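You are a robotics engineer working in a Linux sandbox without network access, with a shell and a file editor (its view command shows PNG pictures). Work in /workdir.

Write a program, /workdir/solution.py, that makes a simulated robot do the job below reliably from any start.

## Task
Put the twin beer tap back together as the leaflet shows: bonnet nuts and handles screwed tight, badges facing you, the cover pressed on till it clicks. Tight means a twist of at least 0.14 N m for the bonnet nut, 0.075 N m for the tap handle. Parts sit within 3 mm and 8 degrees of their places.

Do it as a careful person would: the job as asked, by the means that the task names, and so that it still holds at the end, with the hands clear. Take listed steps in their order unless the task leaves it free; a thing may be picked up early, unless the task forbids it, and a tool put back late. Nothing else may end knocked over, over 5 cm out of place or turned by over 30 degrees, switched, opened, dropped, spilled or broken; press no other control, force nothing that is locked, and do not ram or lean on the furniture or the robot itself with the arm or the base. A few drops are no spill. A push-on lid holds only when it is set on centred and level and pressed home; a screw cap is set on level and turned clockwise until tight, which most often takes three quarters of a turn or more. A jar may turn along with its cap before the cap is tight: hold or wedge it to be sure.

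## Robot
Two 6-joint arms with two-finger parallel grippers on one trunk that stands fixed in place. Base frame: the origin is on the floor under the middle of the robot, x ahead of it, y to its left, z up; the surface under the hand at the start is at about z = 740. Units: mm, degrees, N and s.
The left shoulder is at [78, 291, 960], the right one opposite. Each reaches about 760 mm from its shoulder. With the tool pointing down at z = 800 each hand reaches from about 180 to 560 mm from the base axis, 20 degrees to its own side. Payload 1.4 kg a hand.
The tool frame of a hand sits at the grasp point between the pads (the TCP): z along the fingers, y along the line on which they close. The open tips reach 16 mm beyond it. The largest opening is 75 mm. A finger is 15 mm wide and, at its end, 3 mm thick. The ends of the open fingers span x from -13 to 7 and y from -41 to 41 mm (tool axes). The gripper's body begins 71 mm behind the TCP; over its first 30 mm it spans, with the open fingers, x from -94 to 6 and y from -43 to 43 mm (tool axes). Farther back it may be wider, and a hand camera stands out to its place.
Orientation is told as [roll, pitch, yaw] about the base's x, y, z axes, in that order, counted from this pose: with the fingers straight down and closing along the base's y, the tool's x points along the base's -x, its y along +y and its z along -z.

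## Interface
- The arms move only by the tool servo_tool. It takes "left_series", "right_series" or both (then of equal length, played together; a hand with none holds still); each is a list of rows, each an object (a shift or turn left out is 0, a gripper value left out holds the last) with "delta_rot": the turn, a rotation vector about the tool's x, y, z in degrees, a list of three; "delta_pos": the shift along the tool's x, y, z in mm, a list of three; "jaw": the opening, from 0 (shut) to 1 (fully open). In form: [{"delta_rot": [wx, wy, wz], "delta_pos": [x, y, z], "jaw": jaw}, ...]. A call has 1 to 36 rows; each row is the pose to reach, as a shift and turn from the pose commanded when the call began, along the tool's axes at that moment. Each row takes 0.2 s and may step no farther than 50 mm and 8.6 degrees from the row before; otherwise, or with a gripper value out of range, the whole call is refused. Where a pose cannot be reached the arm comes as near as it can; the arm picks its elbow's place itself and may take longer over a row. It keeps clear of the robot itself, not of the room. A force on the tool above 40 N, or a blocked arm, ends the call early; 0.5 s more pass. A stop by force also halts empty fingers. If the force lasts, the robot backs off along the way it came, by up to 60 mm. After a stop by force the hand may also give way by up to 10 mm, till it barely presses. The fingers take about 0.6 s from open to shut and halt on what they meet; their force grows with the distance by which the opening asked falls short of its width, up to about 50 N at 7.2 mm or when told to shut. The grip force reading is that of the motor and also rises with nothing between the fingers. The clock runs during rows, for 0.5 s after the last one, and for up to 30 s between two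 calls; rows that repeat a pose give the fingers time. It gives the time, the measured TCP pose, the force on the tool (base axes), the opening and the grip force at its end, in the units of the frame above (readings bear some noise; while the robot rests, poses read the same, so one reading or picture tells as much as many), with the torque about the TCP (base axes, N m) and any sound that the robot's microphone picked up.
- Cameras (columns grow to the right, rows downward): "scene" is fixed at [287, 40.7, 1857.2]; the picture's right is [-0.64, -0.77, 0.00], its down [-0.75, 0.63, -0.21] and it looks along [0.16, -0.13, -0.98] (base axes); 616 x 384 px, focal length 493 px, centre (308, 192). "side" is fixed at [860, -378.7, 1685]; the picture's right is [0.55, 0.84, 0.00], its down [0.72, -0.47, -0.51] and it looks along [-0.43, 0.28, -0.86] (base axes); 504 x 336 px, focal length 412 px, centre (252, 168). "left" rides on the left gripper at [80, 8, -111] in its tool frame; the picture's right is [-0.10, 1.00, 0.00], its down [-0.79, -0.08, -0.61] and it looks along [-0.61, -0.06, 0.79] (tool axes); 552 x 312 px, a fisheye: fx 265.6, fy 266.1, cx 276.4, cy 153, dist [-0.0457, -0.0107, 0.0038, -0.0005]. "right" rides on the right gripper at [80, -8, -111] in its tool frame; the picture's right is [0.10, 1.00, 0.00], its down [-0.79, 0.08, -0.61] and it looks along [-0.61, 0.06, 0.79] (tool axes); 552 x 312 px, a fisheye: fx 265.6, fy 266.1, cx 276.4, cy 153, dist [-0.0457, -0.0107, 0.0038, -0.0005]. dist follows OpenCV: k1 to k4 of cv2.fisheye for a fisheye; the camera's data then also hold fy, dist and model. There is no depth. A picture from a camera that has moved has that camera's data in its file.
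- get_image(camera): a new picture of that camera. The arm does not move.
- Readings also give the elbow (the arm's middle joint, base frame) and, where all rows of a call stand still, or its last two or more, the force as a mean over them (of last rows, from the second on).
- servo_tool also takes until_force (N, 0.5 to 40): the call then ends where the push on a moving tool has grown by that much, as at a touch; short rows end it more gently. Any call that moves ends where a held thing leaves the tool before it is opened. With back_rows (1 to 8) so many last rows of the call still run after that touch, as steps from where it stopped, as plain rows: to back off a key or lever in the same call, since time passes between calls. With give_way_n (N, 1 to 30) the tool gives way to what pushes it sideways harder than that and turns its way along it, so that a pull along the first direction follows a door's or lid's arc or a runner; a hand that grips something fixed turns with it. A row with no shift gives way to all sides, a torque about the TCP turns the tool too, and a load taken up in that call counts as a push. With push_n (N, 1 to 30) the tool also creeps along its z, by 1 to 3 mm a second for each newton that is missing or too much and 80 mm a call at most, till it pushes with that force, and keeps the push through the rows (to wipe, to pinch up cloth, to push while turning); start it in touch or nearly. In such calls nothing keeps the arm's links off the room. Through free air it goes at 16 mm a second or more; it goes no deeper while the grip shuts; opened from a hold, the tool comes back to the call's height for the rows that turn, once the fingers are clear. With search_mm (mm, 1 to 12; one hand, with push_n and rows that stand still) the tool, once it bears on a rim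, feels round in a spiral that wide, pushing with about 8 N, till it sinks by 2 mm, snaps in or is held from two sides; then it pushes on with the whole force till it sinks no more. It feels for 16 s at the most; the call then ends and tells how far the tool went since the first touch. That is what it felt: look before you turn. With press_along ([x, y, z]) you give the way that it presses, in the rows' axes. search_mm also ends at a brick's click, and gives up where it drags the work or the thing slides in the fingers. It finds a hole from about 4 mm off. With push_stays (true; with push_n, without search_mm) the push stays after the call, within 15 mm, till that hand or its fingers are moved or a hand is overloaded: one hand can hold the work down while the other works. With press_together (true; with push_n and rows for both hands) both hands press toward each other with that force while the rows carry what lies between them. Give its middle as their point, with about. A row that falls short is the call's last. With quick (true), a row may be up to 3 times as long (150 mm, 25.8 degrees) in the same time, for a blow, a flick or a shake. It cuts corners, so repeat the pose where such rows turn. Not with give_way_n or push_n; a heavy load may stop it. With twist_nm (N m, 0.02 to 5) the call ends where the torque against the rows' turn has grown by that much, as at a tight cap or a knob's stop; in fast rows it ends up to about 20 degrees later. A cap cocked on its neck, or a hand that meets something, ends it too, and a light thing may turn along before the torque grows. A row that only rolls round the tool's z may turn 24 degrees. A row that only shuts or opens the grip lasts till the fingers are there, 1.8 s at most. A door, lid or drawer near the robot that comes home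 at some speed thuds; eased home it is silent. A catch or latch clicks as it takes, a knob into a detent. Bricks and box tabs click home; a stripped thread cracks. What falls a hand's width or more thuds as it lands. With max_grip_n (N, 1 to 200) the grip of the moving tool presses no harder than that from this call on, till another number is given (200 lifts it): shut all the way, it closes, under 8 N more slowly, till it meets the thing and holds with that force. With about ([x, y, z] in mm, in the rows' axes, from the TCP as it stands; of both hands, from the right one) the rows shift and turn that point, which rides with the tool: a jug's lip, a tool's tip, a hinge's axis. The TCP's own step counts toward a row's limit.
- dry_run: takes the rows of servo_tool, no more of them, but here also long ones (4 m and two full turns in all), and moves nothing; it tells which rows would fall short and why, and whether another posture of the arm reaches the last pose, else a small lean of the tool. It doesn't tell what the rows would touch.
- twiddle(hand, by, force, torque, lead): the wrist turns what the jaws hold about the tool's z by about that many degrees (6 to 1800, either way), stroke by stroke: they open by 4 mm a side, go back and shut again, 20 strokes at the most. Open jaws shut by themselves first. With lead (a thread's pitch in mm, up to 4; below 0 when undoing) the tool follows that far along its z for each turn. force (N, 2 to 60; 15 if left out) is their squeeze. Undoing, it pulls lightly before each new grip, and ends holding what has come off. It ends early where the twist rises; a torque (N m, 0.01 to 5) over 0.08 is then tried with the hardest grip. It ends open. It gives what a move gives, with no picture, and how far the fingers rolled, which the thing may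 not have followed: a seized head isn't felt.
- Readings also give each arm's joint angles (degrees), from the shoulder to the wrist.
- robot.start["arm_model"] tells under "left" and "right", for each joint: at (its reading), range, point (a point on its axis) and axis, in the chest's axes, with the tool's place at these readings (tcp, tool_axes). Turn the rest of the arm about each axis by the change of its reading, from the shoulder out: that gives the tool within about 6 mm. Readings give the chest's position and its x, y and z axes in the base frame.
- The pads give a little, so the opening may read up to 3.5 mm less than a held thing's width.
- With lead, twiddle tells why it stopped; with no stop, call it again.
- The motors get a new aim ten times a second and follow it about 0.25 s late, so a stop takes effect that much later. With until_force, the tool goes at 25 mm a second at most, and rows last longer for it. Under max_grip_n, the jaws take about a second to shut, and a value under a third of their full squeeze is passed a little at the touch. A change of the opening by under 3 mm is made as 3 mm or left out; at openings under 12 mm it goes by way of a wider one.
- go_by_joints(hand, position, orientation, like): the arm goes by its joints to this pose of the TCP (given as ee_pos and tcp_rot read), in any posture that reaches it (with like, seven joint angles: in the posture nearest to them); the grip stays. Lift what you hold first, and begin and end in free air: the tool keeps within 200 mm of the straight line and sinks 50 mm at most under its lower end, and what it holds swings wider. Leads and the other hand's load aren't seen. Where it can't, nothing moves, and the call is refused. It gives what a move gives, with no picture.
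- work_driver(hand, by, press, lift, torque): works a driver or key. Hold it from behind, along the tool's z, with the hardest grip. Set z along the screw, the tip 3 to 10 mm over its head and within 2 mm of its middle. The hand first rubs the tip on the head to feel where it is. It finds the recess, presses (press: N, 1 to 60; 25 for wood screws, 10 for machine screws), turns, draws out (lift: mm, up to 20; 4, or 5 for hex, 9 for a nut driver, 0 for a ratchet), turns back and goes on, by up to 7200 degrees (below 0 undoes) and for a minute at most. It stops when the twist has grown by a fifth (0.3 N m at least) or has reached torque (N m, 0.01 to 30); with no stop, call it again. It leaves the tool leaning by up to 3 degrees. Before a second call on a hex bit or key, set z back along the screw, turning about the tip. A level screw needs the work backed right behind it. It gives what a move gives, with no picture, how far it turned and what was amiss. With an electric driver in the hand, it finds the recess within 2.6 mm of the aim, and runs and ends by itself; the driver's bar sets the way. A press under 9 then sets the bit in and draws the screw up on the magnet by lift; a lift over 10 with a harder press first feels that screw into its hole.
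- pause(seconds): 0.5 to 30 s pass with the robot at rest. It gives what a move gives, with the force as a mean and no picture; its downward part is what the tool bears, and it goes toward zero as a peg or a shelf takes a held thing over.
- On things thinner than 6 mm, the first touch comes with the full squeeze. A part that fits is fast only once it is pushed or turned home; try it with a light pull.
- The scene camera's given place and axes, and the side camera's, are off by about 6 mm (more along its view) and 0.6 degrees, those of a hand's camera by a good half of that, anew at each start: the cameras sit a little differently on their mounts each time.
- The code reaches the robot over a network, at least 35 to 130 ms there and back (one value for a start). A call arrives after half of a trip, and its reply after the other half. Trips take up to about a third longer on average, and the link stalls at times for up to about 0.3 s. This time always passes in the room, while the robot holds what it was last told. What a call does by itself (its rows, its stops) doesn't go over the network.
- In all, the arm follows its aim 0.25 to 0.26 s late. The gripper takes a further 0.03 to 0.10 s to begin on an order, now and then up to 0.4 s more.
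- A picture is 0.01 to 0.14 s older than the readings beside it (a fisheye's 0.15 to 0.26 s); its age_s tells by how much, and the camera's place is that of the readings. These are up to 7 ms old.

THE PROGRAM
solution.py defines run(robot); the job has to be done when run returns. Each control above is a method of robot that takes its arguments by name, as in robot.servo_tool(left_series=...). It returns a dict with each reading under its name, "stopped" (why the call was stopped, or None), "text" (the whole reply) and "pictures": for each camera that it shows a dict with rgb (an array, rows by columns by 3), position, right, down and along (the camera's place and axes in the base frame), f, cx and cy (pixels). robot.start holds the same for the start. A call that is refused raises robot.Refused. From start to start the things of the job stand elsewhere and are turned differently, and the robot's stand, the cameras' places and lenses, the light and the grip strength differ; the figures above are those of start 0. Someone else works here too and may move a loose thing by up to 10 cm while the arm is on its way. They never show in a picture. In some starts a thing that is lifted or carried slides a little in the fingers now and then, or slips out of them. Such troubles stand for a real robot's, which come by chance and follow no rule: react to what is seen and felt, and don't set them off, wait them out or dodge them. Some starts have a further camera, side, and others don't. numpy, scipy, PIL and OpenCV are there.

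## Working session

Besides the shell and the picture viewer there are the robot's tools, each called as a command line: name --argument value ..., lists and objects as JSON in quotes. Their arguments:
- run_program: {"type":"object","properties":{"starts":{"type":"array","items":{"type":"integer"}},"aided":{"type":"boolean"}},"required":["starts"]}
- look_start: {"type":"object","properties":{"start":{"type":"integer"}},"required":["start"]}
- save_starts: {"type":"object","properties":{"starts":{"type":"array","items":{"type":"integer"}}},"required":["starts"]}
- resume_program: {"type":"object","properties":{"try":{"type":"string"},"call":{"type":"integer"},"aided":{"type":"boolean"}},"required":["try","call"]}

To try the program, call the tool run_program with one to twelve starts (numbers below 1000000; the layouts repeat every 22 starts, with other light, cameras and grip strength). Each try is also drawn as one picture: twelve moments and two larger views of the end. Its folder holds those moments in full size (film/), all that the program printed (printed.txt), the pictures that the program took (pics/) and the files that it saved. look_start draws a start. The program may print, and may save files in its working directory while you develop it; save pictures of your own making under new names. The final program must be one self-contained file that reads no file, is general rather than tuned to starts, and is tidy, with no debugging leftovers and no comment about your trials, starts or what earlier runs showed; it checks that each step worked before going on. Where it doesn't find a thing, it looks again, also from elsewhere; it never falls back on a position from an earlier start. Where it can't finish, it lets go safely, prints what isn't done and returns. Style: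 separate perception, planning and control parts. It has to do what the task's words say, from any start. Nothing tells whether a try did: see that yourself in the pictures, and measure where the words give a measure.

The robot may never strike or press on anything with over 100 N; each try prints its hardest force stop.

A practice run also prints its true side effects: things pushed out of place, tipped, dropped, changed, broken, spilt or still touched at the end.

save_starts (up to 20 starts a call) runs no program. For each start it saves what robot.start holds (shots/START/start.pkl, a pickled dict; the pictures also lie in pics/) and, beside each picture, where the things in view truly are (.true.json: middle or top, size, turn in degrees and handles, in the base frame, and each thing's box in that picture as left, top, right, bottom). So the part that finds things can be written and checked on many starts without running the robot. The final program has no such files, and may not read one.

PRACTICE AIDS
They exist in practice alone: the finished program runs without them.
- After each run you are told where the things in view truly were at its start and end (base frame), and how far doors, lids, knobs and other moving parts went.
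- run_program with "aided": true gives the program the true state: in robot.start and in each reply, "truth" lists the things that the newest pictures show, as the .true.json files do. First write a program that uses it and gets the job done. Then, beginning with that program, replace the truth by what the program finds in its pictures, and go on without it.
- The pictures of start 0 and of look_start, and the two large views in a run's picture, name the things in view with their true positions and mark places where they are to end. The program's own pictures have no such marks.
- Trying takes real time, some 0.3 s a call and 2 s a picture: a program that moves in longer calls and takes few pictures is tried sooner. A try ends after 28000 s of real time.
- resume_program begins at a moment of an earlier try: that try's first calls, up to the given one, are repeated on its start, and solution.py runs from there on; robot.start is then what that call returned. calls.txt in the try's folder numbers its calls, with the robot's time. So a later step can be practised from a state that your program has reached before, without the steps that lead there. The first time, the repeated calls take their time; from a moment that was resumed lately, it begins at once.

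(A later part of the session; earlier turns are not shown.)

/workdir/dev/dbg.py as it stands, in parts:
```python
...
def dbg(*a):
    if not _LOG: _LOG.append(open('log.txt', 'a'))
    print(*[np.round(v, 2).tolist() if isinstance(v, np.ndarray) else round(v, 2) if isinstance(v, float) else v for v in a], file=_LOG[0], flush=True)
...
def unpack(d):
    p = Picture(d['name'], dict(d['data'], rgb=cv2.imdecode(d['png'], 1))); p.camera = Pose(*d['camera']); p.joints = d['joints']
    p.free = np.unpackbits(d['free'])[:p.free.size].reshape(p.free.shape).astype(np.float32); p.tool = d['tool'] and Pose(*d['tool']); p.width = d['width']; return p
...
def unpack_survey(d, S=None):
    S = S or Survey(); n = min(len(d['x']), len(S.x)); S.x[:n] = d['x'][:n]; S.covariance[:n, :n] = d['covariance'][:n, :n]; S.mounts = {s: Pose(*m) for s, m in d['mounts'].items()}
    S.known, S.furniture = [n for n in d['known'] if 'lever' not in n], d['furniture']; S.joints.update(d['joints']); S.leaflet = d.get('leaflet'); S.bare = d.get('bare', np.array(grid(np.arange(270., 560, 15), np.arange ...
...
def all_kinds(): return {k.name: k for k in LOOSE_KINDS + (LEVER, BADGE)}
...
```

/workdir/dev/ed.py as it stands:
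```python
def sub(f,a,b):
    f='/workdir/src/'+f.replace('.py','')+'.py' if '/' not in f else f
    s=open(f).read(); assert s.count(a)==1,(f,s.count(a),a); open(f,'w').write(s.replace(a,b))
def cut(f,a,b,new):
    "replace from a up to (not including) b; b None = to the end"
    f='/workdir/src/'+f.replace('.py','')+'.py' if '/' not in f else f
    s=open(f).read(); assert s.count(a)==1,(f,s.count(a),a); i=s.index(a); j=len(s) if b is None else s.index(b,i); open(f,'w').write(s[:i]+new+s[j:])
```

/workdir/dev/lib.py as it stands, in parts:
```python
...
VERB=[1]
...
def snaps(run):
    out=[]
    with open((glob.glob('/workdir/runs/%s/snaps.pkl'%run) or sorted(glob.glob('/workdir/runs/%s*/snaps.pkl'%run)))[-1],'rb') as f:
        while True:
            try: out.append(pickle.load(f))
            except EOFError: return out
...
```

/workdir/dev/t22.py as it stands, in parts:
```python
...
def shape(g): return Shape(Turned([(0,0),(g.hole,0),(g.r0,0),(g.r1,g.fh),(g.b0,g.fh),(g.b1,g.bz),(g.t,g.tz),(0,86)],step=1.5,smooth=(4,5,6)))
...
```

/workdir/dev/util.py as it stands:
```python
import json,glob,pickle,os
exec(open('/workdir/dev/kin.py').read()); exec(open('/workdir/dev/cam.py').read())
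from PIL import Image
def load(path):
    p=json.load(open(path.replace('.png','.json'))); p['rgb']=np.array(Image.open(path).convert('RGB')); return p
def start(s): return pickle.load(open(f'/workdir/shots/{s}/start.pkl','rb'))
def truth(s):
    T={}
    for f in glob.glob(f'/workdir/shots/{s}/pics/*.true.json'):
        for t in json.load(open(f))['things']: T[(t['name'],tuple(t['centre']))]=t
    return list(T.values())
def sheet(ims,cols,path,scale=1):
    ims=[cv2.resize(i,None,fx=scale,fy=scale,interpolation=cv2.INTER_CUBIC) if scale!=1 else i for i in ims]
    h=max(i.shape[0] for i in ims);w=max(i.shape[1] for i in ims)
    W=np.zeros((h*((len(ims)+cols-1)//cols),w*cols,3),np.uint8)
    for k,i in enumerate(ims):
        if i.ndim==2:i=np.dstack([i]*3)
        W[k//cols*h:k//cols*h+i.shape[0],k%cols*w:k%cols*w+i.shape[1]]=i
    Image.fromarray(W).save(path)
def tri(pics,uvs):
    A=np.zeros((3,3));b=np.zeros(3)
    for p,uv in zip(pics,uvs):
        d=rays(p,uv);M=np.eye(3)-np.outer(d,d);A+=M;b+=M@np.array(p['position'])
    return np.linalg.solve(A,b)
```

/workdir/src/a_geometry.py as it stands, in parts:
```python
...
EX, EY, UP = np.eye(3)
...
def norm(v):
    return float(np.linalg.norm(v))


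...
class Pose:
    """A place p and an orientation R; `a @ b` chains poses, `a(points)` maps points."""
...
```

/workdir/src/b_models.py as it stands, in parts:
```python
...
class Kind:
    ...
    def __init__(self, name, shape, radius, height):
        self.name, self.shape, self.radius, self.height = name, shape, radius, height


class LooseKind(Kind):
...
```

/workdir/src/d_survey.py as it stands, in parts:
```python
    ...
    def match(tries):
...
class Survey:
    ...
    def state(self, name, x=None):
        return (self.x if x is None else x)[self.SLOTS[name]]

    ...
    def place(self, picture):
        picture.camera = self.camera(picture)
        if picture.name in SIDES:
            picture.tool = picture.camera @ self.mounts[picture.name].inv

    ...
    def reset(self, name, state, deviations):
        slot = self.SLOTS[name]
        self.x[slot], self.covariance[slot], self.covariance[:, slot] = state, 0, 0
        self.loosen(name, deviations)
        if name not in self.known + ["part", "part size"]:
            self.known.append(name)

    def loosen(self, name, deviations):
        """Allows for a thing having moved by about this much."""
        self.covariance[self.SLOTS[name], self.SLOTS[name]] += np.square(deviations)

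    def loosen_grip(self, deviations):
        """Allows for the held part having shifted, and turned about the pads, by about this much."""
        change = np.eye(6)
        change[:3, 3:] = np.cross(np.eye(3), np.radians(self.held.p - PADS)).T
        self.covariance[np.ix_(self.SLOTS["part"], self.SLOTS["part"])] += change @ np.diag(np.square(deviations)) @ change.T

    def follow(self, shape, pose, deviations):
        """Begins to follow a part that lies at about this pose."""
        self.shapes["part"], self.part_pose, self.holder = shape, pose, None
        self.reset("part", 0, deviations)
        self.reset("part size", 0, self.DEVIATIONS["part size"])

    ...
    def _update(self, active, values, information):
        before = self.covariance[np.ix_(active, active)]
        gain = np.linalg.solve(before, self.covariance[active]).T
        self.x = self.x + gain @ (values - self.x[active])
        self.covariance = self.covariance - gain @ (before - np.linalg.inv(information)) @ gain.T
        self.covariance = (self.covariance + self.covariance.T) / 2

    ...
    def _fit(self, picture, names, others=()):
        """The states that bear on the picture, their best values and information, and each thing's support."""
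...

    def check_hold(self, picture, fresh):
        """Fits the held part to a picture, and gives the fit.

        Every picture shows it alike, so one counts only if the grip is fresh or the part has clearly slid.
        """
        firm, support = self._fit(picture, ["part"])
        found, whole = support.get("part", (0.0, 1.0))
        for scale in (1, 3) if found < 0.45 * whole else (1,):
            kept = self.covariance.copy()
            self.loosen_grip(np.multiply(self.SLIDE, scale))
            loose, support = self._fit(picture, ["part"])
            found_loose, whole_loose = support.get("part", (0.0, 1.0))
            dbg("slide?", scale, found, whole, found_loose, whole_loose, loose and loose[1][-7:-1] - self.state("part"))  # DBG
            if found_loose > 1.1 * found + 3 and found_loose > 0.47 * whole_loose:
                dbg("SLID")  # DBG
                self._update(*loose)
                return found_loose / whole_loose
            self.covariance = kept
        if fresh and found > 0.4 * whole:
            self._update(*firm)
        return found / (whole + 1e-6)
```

```bash
cd /workdir && cat dev/lib.py | head -60; cat > dev/t27.py <<'EOF'
from lib import *
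import re,sys
def sequences(run):
    T={}
    slid=False
    for l in open(run+'/log.txt'):
        if l.startswith('SLID'): slid=True
        m=re.match(r'T (\d+) .* ([H-]) fit (\S+) off.* tilt (\d+) F (\[.*?\]) true \S+ t(\d+) e-t (\[.*?\])',l)
        if m: T.setdefault(int(m[1]),dict(held=m[2]=='H',fit=float(m[3]),tilt=int(m[4]),F=np.array(eval(m[5])),tt=int(m[6]),et=np.array(eval(m[7]),float),slid=slid)); slid=False
    seq=[]
    f=open(run+'/snaps.pkl','rb')
    while True:
        try: s=pickle.load(f)
        except EOFError: break
        t=T.get(s['no'])
        if s['held'] and t: s.update(t); s['hand']=s['pic']['name']; seq.append(s)
        elif seq and not s['held']: yield seq; seq=[]
    if seq: yield seq
if __name__=='__main__':
  K=all_kinds(); count={}
  for run in sorted(glob.glob('/workdir/runs/06[2-6]_start*')):
    for seq in sequences(run):
        k=K[seq[0]['kind']]; count[k.name]=count.get(k.name,0)+1
        for a,b in zip(seq,seq[1:]):
            cam=Pose(*b['pic']['camera']); cama=Pose(*a['pic']['camera'])
            ma,mb=(Pose(*s['seen'])((0,0,k.height/2)) for s in (a,b))
            d=cam.R@(mb-ma)-(b['et']-a['et'])
            far=norm(cam.p-cama.p)>60
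            if norm(d*[.6,.6,1])>(3.2 if far else 2.3):
                print(run[14:17],run[23:],b['no'],k.name[:4],'far' if far else '   ','true slide',d.round().astype(int),'est',(cam.R@(mb-ma)).round().astype(int),'Fz',b['F'][2],'tilt',a['tilt'],a['tt'],'>',b['tilt'],b['tt'],'S' if b['slid'] else '')
  print(count)
EOF
dev/py t27.py
```

```text
import os
os.environ['OMP_NUM_THREADS']='1';os.environ['OPENBLAS_NUM_THREADS']='1'
import json,glob,pickle,time,sys
from PIL import Image
VERB=[1]
def dbg(*a):
    if VERB[0]:print(*a)
for _f in sorted(glob.glob('/workdir/src/[a-y]_*.py')): exec(compile(open(_f).read(),_f,'exec'))
np.set_printoptions(suppress=True,linewidth=200,precision=2)
_u=open('/workdir/dev/util.py').read();exec(_u[_u.index('def load'):_u.index('def tri')])
def zoom(pic,uv=None,box=None,k=3,col=(255,0,255),gamma=1):
    im=pic.rgb if gamma==1 else (255*(pic.rgb/255)**gamma).astype(np.uint8)
    x0,y0,x1,y1=[int(v) for v in box] if box is not None else (0,0,im.shape[1],im.shape[0])
    M=np.array([[k,0,-x0*k+(k-1)/2],[0,k,-y0*k+(k-1)/2]],float)
    im=cv2.warpAffine(im,M,(int((x1-x0)*k),int((y1-y0)*k)),flags=cv2.INTER_CUBIC)
    if uv is not None:
        for U,c in (uv if isinstance(uv,list) else [(uv,col)]):
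            for a in U@M[:,:2].T+M[:,2]:
                if abs(a).max()<1e4: cv2.circle(im,tuple(np.round(a).astype(int)),1 if k>=3 else 0,c,-1)
    return im
def label(im,t): cv2.putText(im,str(t),(3,13),0,.45,(255,255,0),1,cv2.LINE_AA);return im

def reading(o,s):
    r=o[s+'_tcp_rot'];return Pose(o[s+'_ee_pos'],rz(r[2])@ry(r[1])@rx(r[0])@TOOL_DOWN)
def runpics(folder,s):
    d=start(s);gm={k:reading(d,k).inv@Picture(k,d['pictures'][k]).given for k in SIDES};out=[]
    for f in sorted(glob.glob(folder+'/pics/*.png')):
        n=f[:-4].split('_')[-1];p=Picture(n,load(f));p.no=int(os.path.basename(f).split('_')[0])
        if n in SIDES: p.joints=inverse(p.given@gm[n].inv,n)
        out.append(p)
    return out,gm
def blank(p,w=75):
    for h in finger_hulls(w): p.cover(p.tool(h),3)
    p.cover(p.tool(grid(np.linspace(-94, 8, 5), np.linspace(-60, 60, 9), -62)), 3)
exec(open('/workdir/dev/dbg.py').read().replace('def dbg(','def dbg_('))
def data(pat): return pickle.load(open(sorted(glob.glob('/workdir/runs/%s/d.pkl'%pat))[-1],'rb'))
SETS={13:'020',14:'020',15:'021',0:'021',1:'021',6:'021',18:'021',4:'021'}
def dataset(s):
    D=data('%s_start%d'%(SETS[s],s));S=unpack_survey(D['survey'])
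    B=[t for t in D['truth'] if t['name']=='parts board'];a=[];b=[]
    for t in B:
        n=min(('left board','right board'),key=lambda n:norm(S.pose(n).p[:2]-t['centre'][:2]));a.append(S.pose(n).p);b.append(np.r_[t['centre'][:2],TABLE])
    a,b=np.array(a),np.array(b);dy=heading(a[1]-a[0])-heading(b[1]-b[0]) if len(a)>1 else 0
    G=Pose(a.mean(0),rz(dy))@Pose(-b.mean(0))
    for t in D['truth']+[t for t,_,_ in D['parts']]:t['c']=G(t['centre'])
    return D,S
NAMES={'manifold cover':COVER,'seat ring':SEAT_RING,'friction ring':FRICTION_RING,'bonnet nut':NUT,'tap handle':HANDLE}
def racks(S):return [h for s in SIDES for k in(LEVER,BADGE) for h in Part(k,S.pose(s+' board')@racked(k,s)).hulls()]
def leaf(S,s):
    import ast
    l=[l for l in open(glob.glob('/workdir/runs/%s_start%d/log.txt'%(SETS[s],s))[0]) if l.startswith('leaflet')][-1]
    S.leaflet=on_table(*ast.literal_eval(l[8:l.index(']')+1]))(LEAFLET)
def snaps(run):
    out=[]
    with open((glob.glob('/workdir/runs/%s/snaps.pkl'%run) or sorted(glob.glob('/workdir/runs/%s*/snaps.pkl'%run)))[-1],'rb') as f:
        while True:
            try: out.append(pickle.load(f))
            except EOFError: return out
class _R:
    def __init__(s,n): s.start=start(n); s.Refused=ExceptionTraceback (most recent call last):
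  File "/workdir/dev/t27.py", line 22, in <module>
    for seq in sequences(run):
               ~~~~~~~~~^^^^^
  File "/workdir/dev/t27.py", line 11, in sequences
    f=open(run+'/snaps.pkl','rb')
FileNotFoundError: [Errno 2] No such file or directory: '/workdir/runs/062_start1/snaps.pkl'
```

```bash
cd /workdir && ls runs/*/snaps.pkl | cut -c6-8 | uniq -c | tr '\n' ' '; df -h . | tail -1; sed -i "s/06\[2-6\]_start\*/06[3-6]_start*/; s/    seq=\[\]$/    seq=[]\n    if not os.path.exists(run+'\/snaps.pkl'): return/" dev/t27.py; dev/py t27.py
```

```text
      1 048       1 049       5 050       4 051       6 052       1 053       1 054       4 055       6 056       1 059       6 060       6 063       8 065       8 066 /dev/vda        252G  8.8G   73G  11% /
063 11 15 seat far true slide [-2 -2 -4] est [0 0 0] Fz -2 tilt 1 1 > 1 1 
063 11 16 seat     true slide [5 6 6] est [0 0 0] Fz 0 tilt 1 1 > 8 7 
063 11 17 seat     true slide [-3 -3 -3] est [0 0 0] Fz 7 tilt 8 7 > 1 1 
063 11 22 seat     true slide [-5 -4 -6] est [0 0 0] Fz 0 tilt 0 1 > 9 6 
063 11 23 seat     true slide [4 4 5] est [0 0 0] Fz -2 tilt 9 6 > 8 6 
063 11 25 seat     true slide [2 1 2] est [0 0 0] Fz 1 tilt 8 6 > 0 1 
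063 11 40 ball     true slide [ 0  0 -5] est [0 0 0] Fz 2 tilt 1 3 > 1 2 
063 11 41 ball     true slide [ 0 -1  4] est [0 0 0] Fz 4 tilt 1 2 > 1 1 
063 11 394 hand far true slide [-7 -3 -4] est [0 0 0] Fz 2 tilt 91 87 > 0 3 
065 30 21 seat far true slide [-3 -1 -3] est [0 0 0] Fz 2 tilt 2 0 > 0 2 
065 33 125 hand far true slide [-3  0 -3] est [0 0 0] Fz 3 tilt 90 87 > 1 2 
065 33 159 badg     true slide [-2  0 -4] est [0 0 0] Fz 0 tilt 0 1 > 1 0 
065 33 160 badg     true slide [2 0 4] est [0 0 0] Fz -2 tilt 1 0 > 0 0 
065 35 65 bonn far true slide [2 0 4] est [0 0 0] Fz 1 tilt 92 90 > 1 2 
066 24 48 fric far true slide [-4  0 -4] est [0 0 0] Fz 1 tilt 1 0 > 0 2 
066 24 49 fric     true slide [2 0 3] est [0 0 0] Fz 1 tilt 0 2 > 0 2 
066 24 95 bonn     true slide [ 0 -2 -2] est [0 0 0] Fz 0 tilt 0 1 > 1 1 
066 24 121 hand far true slide [ 2 -2 -3] est [0 0 0] Fz 1 tilt 85 87 > 2 3 
066 27 55 ball     true slide [-9  2  1] est [11 -1 20] Fz 0 tilt 16 8 > 32 32 S
066 27 56 ball     true slide [2 0 4] est [0 0 0] Fz -1 tilt 32 32 > 9 8 
066 27 60 ball     true slide [-2  1  7] est [0 0 0] Fz 28 tilt 1 1 > 3 8 
066 27 87 ball     true slide [ 1 -1  3] est [0 0 0] Fz -1 tilt 8 3 > 1 5 
066 27 123 ball     true slide [2 1 2] est [0 0 0] Fz -2 tilt 8 2 > 1 5 
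066 29 104 bonn far true slide [ 7 -7  1] est [1 0 1] Fz 0 tilt 1 1 > 1 1 
066 31 145 badg     true slide [ 2 -1  2] est [0 0 0] Fz -2 tilt 0 1 > 0 1 
066 32 134 hand     true slide [2 0 2] est [0 0 0] Fz 2 tilt 0 0 > 1 1 
066 32 154 badg far true slide [-4  1 -7] est [0 0 0] Fz -1 tilt 2 1 > 1 1 
066 32 155 badg     true slide [3 0 4] est [0 0 0] Fz 1 tilt 1 1 > 0 2 
066 34 58 fric     true slide [1 1 3] est [0 0 0] Fz 1 tilt 0 0 > 0 0 
{'cover': 22, 'seat ring': 49, 'ball lever': 42, 'friction ring': 50, 'bonnet nut': 39, 'handle': 45, 'badge': 35}
```

```bash
cd /workdir && cat > /tmp/sl2.py <<'EOF'
import glob,re,numpy as np
for f in sorted(glob.glob('/workdir/runs/06[3-6]_start*/log.txt')):
    L=[l for l in open(f) if l.startswith(('T ','SLID','STEP','slide? 1','gripped')) or 'left the tool' in l or 'slipped' in l]
    seqs=[];cur=None;S=''
    for l in L:
        if l.startswith('gripped'): cur=[];seqs.append(cur)
        elif l.startswith('slide?'):
            w=l.split(None,6); v=eval(w[6]) or [0]*6; last=(float(w[2])/(float(w[3])+1e-6),float(w[4])/(float(w[5])+1e-6),v)
        elif l.startswith('SLID'): S='S'
        elif l.startswith('T ') and ' H ' in l:
            cur.append((l.split()[1],l.split()[2][:4],S,*last)); S=''
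        elif 'left the tool' in l and cur is not None: cur.append(None)
    for s in seqs:
        drop=None in s; s=[e for e in s if e]
        if s and (drop or any(e[2] for e in s) and s[0][1] in('hand','bonn','fric')):
            print(f.split('/')[3][:3],f.split('/')[3][9:],s[0][0],s[0][1],'DROP' if drop else '',' | '.join('%s%d>%d %.0f,%.0f,r%.0f'%(e[2],100*e[3],100*e[4],e[5][0],e[5][2],e[5][4]) for e in s[:9]))
EOF
python /tmp/sl2.py; grep -h "left the tool" runs/06[3-6]*/log.txt | cut -c1-230
```

```text
063 11 325 fric  S82>84 1,-1,r2 | 85>85 -1,2,r-1 | 84>85 -1,2,r-1 | 84>85 -1,2,r-0 | 85>85 -1,2,r-1 | 85>85 -1,1,r-0 | 83>84 -1,2,r-1
063 11 379 hand  73>73 1,-2,r0 | S62>73 1,-1,r1 | 66>66 -1,2,r-2 | 64>64 -2,3,r-2 | 60>61 -2,3,r-1
063 11 393 hand  S69>71 -0,1,r4 | 71>72 -1,1,r-2 | 70>70 -1,1,r-0 | 70>71 -0,-0,r-1 | 70>71 -0,-0,r-2
063 11 429 hand  S57>72 6,7,r13 | 72>72 -1,1,r-0 | 69>69 -1,1,r-0 | 70>70 -1,1,r-0 | 73>73 -0,1,r0 | 74>74 -0,1,r0
063 11 448 hand DROP S56>68 7,5,r5 | S62>69 3,-2,r12 | 73>74 -2,3,r-2 | 71>72 -2,3,r-2 | 70>72 -2,3,r-2 | 70>73 -3,4,r-3
065 22 165 hand DROP 66>68 -3,4,r-17
065 26 86 bonn DROP 67>67 0,-0,r-0 | 74>74 -0,0,r-0 | 73>73 -0,0,r-0 | 69>69 -0,0,r-0 | 69>69 -0,0,r-0 | 71>71 0,-0,r-0 | 70>71 -0,0,r-0 | 70>71 0,-0,r-0
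065 26 103 hand  70>64 3,-1,r6 | 74>69 0,0,r4 | 72>65 2,-2,r5 | 71>66 3,-2,r9 | S72>69 1,0,r8 | 66>66 0,-1,r0 | 65>65 2,-3,r2 | 64>64 3,-4,r3
065 33 124 hand  S65>72 -1,2,r3 | 63>66 -2,3,r1 | 62>63 -2,2,r2 | 62>62 -1,1,r2 | 58>61 -1,2,r2 | 61>62 -1,1,r2 | 61>62 -1,2,r2 | 58>61 -1,2,r2 | 61>62 -1,1,r3
065 35 64 bonn  S60>66 0,-2,r2 | 54>61 -2,2,r3 | 43>62 -5,5,r-2 | 53>58 -1,1,r4 | 55>60 -1,1,r4 | S51>65 -4,4,r-1 | 61>60 -1,1,r-2 | 62>63 -1,1,r-2 | 61>61 -1,1,r-2
065 35 113 hand  62>67 3,-4,r1 | 60>64 3,-2,r3 | 57>65 3,-3,r3 | 53>62 3,-3,r3 | 55>60 3,-3,r3 | 54>61 3,-3,r3 | 55>62 3,-3,r2 | S56>68 3,-3,r2 | 67>67 0,-0,r0
065 35 173 hand  71>72 3,-3,r1 | 66>68 0,0,r0 | 64>64 1,-0,r0 | 62>62 0,0,r0 | 63>66 4,2,r4 | 67>66 0,-0,r0 | 53>62 1,0,r2 | S50>63 1,0,r2
066 24 91 bonn  S54>70 -4,-3,r-11 | 70>70 -0,0,r0 | 72>72 0,-0,r-0 | 73>73 -0,-0,r-0 | 73>73 0,-0,r-0 | 69>69 0,-0,r-0 | 63>63 -0,-0,r-0
066 24 120 hand  69>70 1,-1,r1 | 61>64 -1,1,r-1 | 59>62 -0,1,r-0 | 60>61 -1,1,r-1 | 60>61 -0,1,r-0 | 61>63 -0,1,r-0 | 64>67 -1,1,r-1 | 61>64 -0,1,r-1 | 61>62 -0,1,r-0
066 29 83 bonn  70>71 -1,1,r1 | 68>68 0,-0,r0 | 68>69 -0,0,r-0 | 68>68 -0,0,r-0 | 67>68 0,0,r-0 | 65>65 0,-0,r-0 | 65>66 0,-0,r-0 | 61>62 0,-0,r-0 | 64>65 -0,-0,r-1
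066 29 103 bonn  65>66 -2,-2,r5 | 64>66 0,0,r1 | 58>59 3,1,r9 | 55>58 2,1,r9 | 57>58 0,0,r1 | 55>56 0,0,r1 | 55>57 1,-1,r1 | 50>55 1,-0,r-0 | S50>61 -3,5,r-5
066 29 121 hand  63>75 -5,4,r-9 | 51>58 -1,1,r1 | S51>59 -0,1,r1 | 61>65 -2,2,r3 | 61>63 -1,2,r3 | 59>62 -2,2,r3 | 60>62 -2,2,r4
066 32 131 hand  67>68 1,-2,r1 | S54>64 0,-2,r4 | 65>66 -0,0,r-0 | 62>63 0,-0,r0 | 61>61 0,-1,r1 | 61>62 1,-1,r1
  send r 5 to [440.1, -131.3, 978.4] err [-1.9, -1.1, -23.3] [-0.1, -0.2, 0.1] F [2.8, 1.7, 2.1] T [-0.02, 0.03, -0.01] w 0.0 13.5  stopped in row 2 (right hand): the held thing left the tool; the commanded pose is now the measure
  send r 27 to [627.5, -324.3, 917.8] err [128.4, -191.4, -5.8] [-6.0, 44.5, -14.0] F [1.6, 0.0, -0.7] T [-0.02, 0.03, 0.01] w 0.0 34.5  stopped in row 7 (right hand): the held thing left the tool; the commanded pose is now the me
  send l 19 to [505.4, 291.0, 857.8] err [22.1, -13.9, -1.1] [-5.2, -3.5, 21.3] F [0.3, 0.3, 0.6] T [-0.03, -0.07, -0.03] w 0.0 40.4 {'twist_nm': 0.2} stopped in row 16 (left hand): the held thing left the tool; the commanded pose
  send l 5 to [459.5, 140.0, 812.9] err [3.8, 2.4, -1.4] [0.1, -0.4, 0.6] F [-1.4, 0.1, -0.2] T [0.0, 0.0, 0.02] w 0.0 38.3  stopped in row 5 (left hand): the held thing left the tool; the commanded pose is now the measured one
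```

```bash
cd /workdir && sed -n '60,90p' dev/lib.py; cat > dev/t28.py <<'EOF'
from t27 import *
import copy
VERB[0]=0
K=all_kinds(); out=[]
def ratio(S,p,size,slide):
    c=S.covariance.copy()
    S.loosen('part size',[size])
    firm,s=S._fit(p,['part']); f,w=s.get('part',(0,1))
    S.loosen_grip(slide); loose,s=S._fit(p,['part']); fl,wl=s.get('part',(0,1))
    S.covariance=c
    return (f,w,fl,wl,None if loose is None else (loose[1][-7:-1]-S.state('part')))
for run in sorted(glob.glob('/workdir/runs/06[56]_start*'))[int(sys.argv[1])::2]:
    cps=sorted(glob.glob(run+'/cp_*.pkl'),key=lambda f:int(f.split('_')[-1][:-4]))
    S=unpack_survey(pickle.load(open(cps[-1],'rb'))['survey'])
    for seq in sequences(run):
        k=K[seq[0]['kind']]; h=seq[0]['hand']
        for s in seq[1:8]:
            p=unpack(s['pic']); S.joints[h]=p.joints
            S.follow(k.shape,S.mounts[h]@Pose(*seq[0]['seen']),[.3,.2,.3,.7,.7,.7]); S.holder=h; S.reset('part size',seq[0]['size'],[.006])
            S.place(p)
            out.append((run[14:],s['no'],k.name,s['slid'],s['tilt'],s['tt'],s['F'][2],ratio(S,p,0,S.SLIDE),ratio(S,p,.03,S.SLIDE)))
pickle.dump(out,open('/tmp/t28_%s.pkl'%sys.argv[1],'wb'))
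EOF
time (dev/py t28.py 0 & dev/py t28.py 1; wait)
cat > /tmp/a.py <<'EOF'
import pickle,numpy as np
o=pickle.load(open('/tmp/t28_0.pkl','rb'))+pickle.load(open('/tmp/t28_1.pkl','rb'))
print(len(o))
t=lambda r:r[2]>1.1*r[0]+3 and r[2]>.47*r[3]
for e in sorted(o,key=lambda e:e[2]):
    if t(e[7]) or t(e[8]): print(e[0].replace('start',''),e[1],e[2][:4],'tilt',e[4],e[5],'Fz',e[6],*['| %s %.2f %.2f x%.2f %s'%('S' if t(r) else ' ',r[0]/r[1],r[2]/r[3],r[2]/r[0],r[4][[0,2,4]].round().astype(int)) for r in e[7:]])
EOF
python /tmp/a.py
```

```text
    def __init__(s,n): s.start=start(n); s.Refused=Exception
    def get_image(s,camera): return s.start
def job_at(path):
    import re
    return restore(_R(int(re.search(r'start(\d+)',path).group(1))%22),path)
def replay(J,run,numbers):
    """the run's own pictures, placed by the job's survey"""
    C=J.cell;S=C.survey;d=C.robot.start;gm={k:reading(d,k).inv@Picture(k,d['pictures'][k]).given for k in SIDES};out=[]
    for f in sorted(glob.glob('/workdir/runs/%s/pics/*.png'%run),key=lambda x:int(os.path.basename(x).split('_')[0])):
        no=int(os.path.basename(f).split('_')[0]);n=f[:-4].split('_')[-1]
        if no in numbers:
            p=Picture(n,load(f));p.no=no
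            if n in SIDES: p.joints=inverse(p.given@gm[n].inv,n);p.width=20;S.moved(n,p.joints)
            S.place(p)
            if n in SIDES: blank(p,20)
            p.cover_solids(Solids(stand(0)));S.improve(p,S.known,C.clutter());out.append(p)
    return out
1092
066_29 32 ball tilt 1 6 Fz 1 |   0.52 0.56 x1.08 [-3  3 -3] | S 0.53 0.59 x1.14 [ -7   5 -11]
065_26 43 ball tilt 1 3 Fz 0 | S 0.50 0.56 x1.13 [-3  4  0] |   0.50 0.56 x1.12 [-1  0  3]
065_30 38 ball tilt 0 1 Fz 0 | S 0.59 0.66 x1.14 [1 4 1] |   0.62 0.66 x1.08 [2 2 2]
066_24 43 ball tilt 1 0 Fz 2 | S 0.50 0.56 x1.17 [4 1 2] | S 0.51 0.56 x1.14 [4 1 2]
066_25 7 cove tilt 7 6 Fz 8 | S 0.32 0.74 x2.01 [ 1  0 13] | S 0.32 0.74 x2.05 [ 2 -1 13]
066_25 8 cove tilt 5 6 Fz 0 | S 0.38 0.70 x1.66 [ 1 -1 13] | S 0.42 0.70 x1.50 [ 2 -1 13]
066_25 9 cove tilt 0 0 Fz 1 | S 0.45 0.65 x1.26 [ 1 -1 14] | S 0.45 0.65 x1.26 [ 2 -1 14]
066_32 136 hand tilt 0 1 Fz 0 | S 0.52 0.61 x1.18 [ 1 -3  5] |   0.56 0.61 x1.11 [ 0 -2  5]
065_26 104 hand tilt 1 1 Fz 0 |   0.73 0.67 x1.06 [1 0 2] | S 0.73 0.69 x1.26 [ 3 -2  7]
065_26 106 hand tilt 2 2 Fz 4 | S 0.69 0.67 x1.17 [2 0 7] | S 0.70 0.67 x1.17 [ 2 -1  7]
065_26 107 hand tilt 7 0 Fz 0 |   0.72 0.67 x1.07 [1 0 3] | S 0.72 0.71 x1.19 [ 3 -1  7]
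065_26 108 hand tilt 0 8 Fz 0 |   0.71 0.68 x1.12 [ 2 -1  5] | S 0.71 0.71 x1.21 [ 3 -2  8]
065_26 109 hand tilt 0 8 Fz -1 | S 0.68 0.68 x1.21 [ 4 -3 10] | S 0.68 0.69 x1.22 [ 3 -2  8]
065_26 110 hand tilt 1 6 Fz 1 | S 0.67 0.69 x1.25 [ 5 -4 11] | S 0.67 0.69 x1.23 [ 4 -4 11]
065_22 73 seat tilt 13 174 Fz -4 | S 0.44 0.54 x1.46 [ 5  4 -7] | S 0.49 0.54 x1.31 [ 5  5 -7]
066_32 31 seat tilt 1 1 Fz 2 | S 0.65 0.65 x1.73 [ 0 -1  2] | S 0.65 0.65 x1.75 [ 0 -1  2]
066_32 32 seat tilt 8 8 Fz 3 | S 0.77 0.80 x1.80 [ 1 -1  1] | S 0.77 0.80 x1.80 [ 0 -1  1]
066_27 39 seat tilt 6 10 Fz 1 |   0.76 0.77 x1.01 [-1  1 -1] | S 0.77 0.79 x1.79 [0 0 2]
real	3m18.342s
user	6m12.689s
sys	0m1.092s
```

```bash
cd /workdir && cat > /tmp/e1.py <<'EOF'
from ed import *
cut('src/d_survey.py','    def check_hold(self, picture, fresh):',None,'''    def check_hold(self, picture, fresh):
        """Fits the held part to a picture, and gives the fit.

        Every picture shows it alike, so one counts only if the grip is fresh or the part has clearly slid.
        How large the part looks depends a little on what lies behind it, and so tells nothing of a slide.
        """
        kept = self.covariance.copy()
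        self.loosen("part size", [0.025])
        firm, support = self._fit(picture, ["part"])
        found, whole = support.get("part", (0.0, 1.0))
        fit, sized = found / (whole + 1e-6), self.covariance
        for scale, margin in ((1, 0.05 if fresh else 0.08), (3, 0.14))[:1 + (fit < 0.45)]:
            self.covariance = sized.copy()
            self.loosen_grip(np.multiply(self.SLIDE, scale))
            loose, support = self._fit(picture, ["part"])
            found_loose, whole_loose = support.get("part", (0.0, 1.0))
            dbg("slide?", scale, found, whole, found_loose, whole_loose, loose and loose[1][-7:-1] - self.state("part"))  # DBG
            if found_loose > max(1.1 * found + 3, max(0.47, fit + margin) * whole_loose):
                dbg("SLID")  # DBG
                self._update(*loose)
                return found_loose / whole_loose
        self.covariance = sized if fresh else kept
        if fresh and fit > 0.4:
            self._update(*firm)
        return fit
''')
sub('src/b_models.py','''        self.name, self.shape, self.radius, self.height = name, shape, radius, height
''','''        self.name, self.shape, self.radius, self.height = name, shape, radius, height
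        self.points = np.concatenate(shape.hulls) - UP * height / 2
''')
EOF
cat dev/ed.py; dev/py /tmp/e1.py; tail -30 src/d_survey.py | head -8; grep -h -B2 "stopped on its way" runs/06[56]*/log.txt | grep -E "send" | grep -E "stopped|reach" | cut -c1-420
```

```text
def sub(f,a,b):
    f='/workdir/src/'+f.replace('.py','')+'.py' if '/' not in f else f
    s=open(f).read(); assert s.count(a)==1,(f,s.count(a),a); open(f,'w').write(s.replace(a,b))
def cut(f,a,b,new):
    "replace from a up to (not including) b; b None = to the end"
    f='/workdir/src/'+f.replace('.py','')+'.py' if '/' not in f else f
    s=open(f).read(); assert s.count(a)==1,(f,s.count(a),a); i=s.index(a); j=len(s) if b is None else s.index(b,i); open(f,'w').write(s[:i]+new+s[j:])
            self.x, self.covariance = (values.copy() for values in before)
            self.follow(self.shapes["part"], pose, deviations)
            fits = [self.improve(picture, ["part"], others).get("part") for picture in pictures]
            fit = np.mean([fit for fit in fits if fit is not None] or [0.0])
            outcomes.append((fit - 0.03 * rank, self.x, self.covariance, self.part_pose))
        dbg("refind", [round(float(o[0]), 2) for o in outcomes])  # DBG
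        fit, self.x, self.covariance, self.part_pose = max(outcomes, key=first)
        return fit
  send r 27 to [627.5, -324.3, 917.8] err [128.4, -191.4, -5.8] [-6.0, 44.5, -14.0] F [1.6, 0.0, -0.7] T [-0.02, 0.03, 0.01] w 0.0 34.5  stopped in row 7 (right hand): the held thing left the tool; the commanded pose is now the measured one
  send r 8 to [347.6, 217.7, 854.5] err [72.7, -78.9, 41.4] [-5.3, 2.3, -10.8] F [0.0, 0.1, 1.2] T [-0.04, 0.01, 0.0] w 47.8 0.0  right hand out of reach, approached as far as the arm can: row 1 (row 1: the arm would meet the other arm; short by 39.0 mm and 4.0 degrees)
  send r 8 to [347.7, 217.6, 854.4] err [72.8, -79.0, 41.3] [-5.3, 2.3, -10.8] F [-0.1, 0.6, 1.8] T [-0.01, -0.04, -0.04] w 47.8 0.0  right hand out of reach, approached as far as the arm can: row 1 (row 1: the arm would meet the other arm; short by 38.0 mm and 4.0 degrees)
  send r 9 to [348.6, 214.7, 855.6] err [74.3, -81.6, 42.2] [-5.5, 2.5, -10.4] F [-3.4, -6.3, -0.3] T [-0.01, 0.04, -0.02] w 48.5 0.0  right hand out of reach, approached as far as the arm can: row 1 (row 1: the arm would meet the other arm; short by 39.0 mm and 4.0 degrees)
  send r 9 to [348.7, 214.8, 855.6] err [74.4, -81.5, 42.2] [-5.5, 2.5, -10.4] F [-3.9, -6.6, 0.0] T [-0.03, 0.01, -0.03] w 48.5 0.0  right hand out of reach, approached as far as the arm can: row 1 (row 1: the arm would meet the other arm; short by 36.0 mm and 4.0 degrees)
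  send r 8 to [346.8, 215.8, 850.0] err [72.2, -80.0, 36.8] [-5.5, 2.2, -10.8] F [3.1, 5.8, -0.3] T [-0.06, 0.02, 0.01] w 48.5 0.0  right hand out of reach, approached as far as the arm can: row 1 (row 1: the arm would meet the other arm; short by 38.0 mm and 4.0 degrees)
  send r 8 to [346.8, 215.8, 850.1] err [72.2, -80.0, 36.9] [-5.5, 2.2, -10.8] F [2.6, 4.1, -0.1] T [-0.05, 0.01, 0.0] w 48.5 0.0  right hand out of reach, approached as far as the arm can: row 1 (row 1: the arm would meet the other arm; short by 37.0 mm and 4.0 degrees)
  send r 11 to [321.7, 252.4, 825.4] err [44.0, -44.1, 12.8] [-2.5, 1.8, -1.6] F [3.2, 6.9, 0.0] T [0.0, 0.0, 0.01] w 48.5 0.0  right hand out of reach, approached as far as the arm can: row 5 (row 5: the arm would meet the other arm; short by 28.0 mm and 2.0 degrees)
  send r 7 to [321.6, 252.2, 825.3] err [43.9, -44.2, 12.7] [-2.5, 1.8, -1.6] F [3.5, 5.7, 0.2] T [0.0, -0.01, 0.04] w 48.5 0.1  right hand out of reach, approached as far as the arm can: row 1 (row 1: the arm would meet the other arm; short by 37.0 mm and 2.0 degrees)
  send r 9 to [358.7, 192.9, 867.8] err [87.2, -104.1, 54.1] [-7.0, 3.1, -9.7] F [-3.1, -5.8, -0.2] T [-0.03, 0.04, 0.05] w 48.5 0.1  right hand out of reach, approached as far as the arm can: row 1 (row 1: the arm would meet the other arm; short by 38.0 mm and 3.0 degrees)
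  send r 9 to [358.7, 192.9, 867.9] err [87.2, -104.1, 54.2] [-7.0, 3.1, -9.7] F [-3.9, -6.8, -1.0] T [-0.03, 0.03, 0.04] w 48.5 0.1  right hand out of reach, approached as far as the arm can: row 1 (row 1: the arm would meet the other arm; short by 38.0 mm and 3.0 degrees)
  send r 11 to [319.8, 246.3, 823.2] err [42.2, -49.9, 10.6] [-3.0, 2.3, -2.1] F [5.1, 9.1, -0.4] T [-0.01, 0.03, 0.06] w 48.5 0.1  right hand out of reach, approached as far as the arm can: row 5 (row 5: the arm would meet the other arm; short by 29.0 mm and 2.0 degrees)
  send r 7 to [319.8, 246.2, 823.0] err [42.2, -50.0, 10.4] [-3.0, 2.3, -2.1] F [4.7, 7.2, -0.5] T [-0.01, 0.05, 0.02] w 48.5 0.1  right hand out of reach, approached as far as the arm can: row 1 (row 1: the arm would meet the other arm; short by 37.0 mm and 2.0 degrees)
  send r 9 to [362.2, 195.3, 869.7] err [90.8, -101.7, 56.0] [-6.3, 2.5, -9.6] F [-3.3, -6.9, -0.4] T [-0.01, 0.02, 0.07] w 48.5 0.1  right hand out of reach, approached as far as the arm can: row 1 (row 1: the arm would meet the other arm; short by 38.0 mm and 3.0 degrees)
  send r 9 to [362.2, 195.3, 869.7] err [90.8, -101.7, 56.0] [-6.3, 2.5, -9.6] F [-3.9, -6.1, 0.4] T [-0.01, 0.01, 0.04] w 48.5 0.1  right hand out of reach, approached as far as the arm can: row 1 (row 1: the arm would meet the other arm; short by 40.0 mm and 3.0 degrees)
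  send l 4 to [359.7, -243.3, 858.0] err [60.6, 54.5, 45.4] [-0.1, 2.7, 7.8] F [-1.9, 5.4, 0.7] T [0.0, 0.02, -0.01] w 48.3 0.0  left hand out of reach, approached as far as the arm can: row 1 (row 1: the arm would meet the other arm; short by 38.0 mm and 3.0 degrees)
  send l 4 to [359.7, -243.3, 858.0] err [60.6, 54.5, 45.4] [-0.1, 2.7, 7.8] F [-2.3, 4.7, 1.0] T [-0.04, 0.01, -0.01] w 48.3 0.1  left hand out of reach, approached as far as the arm can: row 1 (row 1: the arm would meet the other arm; short by 38.0 mm and 3.0 degrees)
  send l 2 to [325.0, -251.9, 823.0] err [12.7, 22.1, 6.6] [3.4, -0.3, 1.7] F [-2.7, 5.9, 0.7] T [0.04, -0.01, 0.02] w 30.8 0.1  left hand out of reach, approached as far as the arm can: row 1 (row 1: the arm would meet the other arm; short by 27.0 mm and 4.0 degrees)
  send l 2 to [325.0, -251.9, 823.0] err [12.7, 22.1, 6.6] [3.3, -0.3, 1.6] F [-2.7, 5.5, 1.1] T [0.06, -0.01, 0.0] w 30.8 0.0  left hand out of reach, approached as far as the arm can: row 1 (row 1: the arm would meet the other arm; short by 26.0 mm and 4.0 degrees)Traceback (most recent call last):
  File "/tmp/e1.py", line 2, in <module>
    cut('src/d_survey.py','    def check_hold(self, picture, fresh):',None,'''    def check_hold(self, picture, fresh):
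    ~~~^^^^^^^^^^^^^^^^^^^^^^^^^^^^^^^^^^^^^^^^^^^^^^^^^^^^^^^^^^^^^^^^^^^^^^^^^^^^^^^^^^^^^^^^^^^^^^^^^^^^^^^^^^^^^^^^
            """Fits the held part to a picture, and gives the fit.
            ^^^^^^^^^^^^^^^^^^^^^^^^^^^^^^^^^^^^^^^^^^^^^^^^^^^^^^
    ...<22 lines>...
            return fit
            ^^^^^^^^^^
    ''')
    ^^^^
  File "/workdir/dev/ed.py", line 7, in cut
    s=open(f).read(); assert s.count(a)==1,(f,s.count(a),a); i=s.index(a); j=len(s) if b is None else s.index(b,i); open(f,'w').write(s[:i]+new+s[j:])
      ~~~~^^^
FileNotFoundError: [Errno 2] No such file or directory: 'src/d_survey.py'
```

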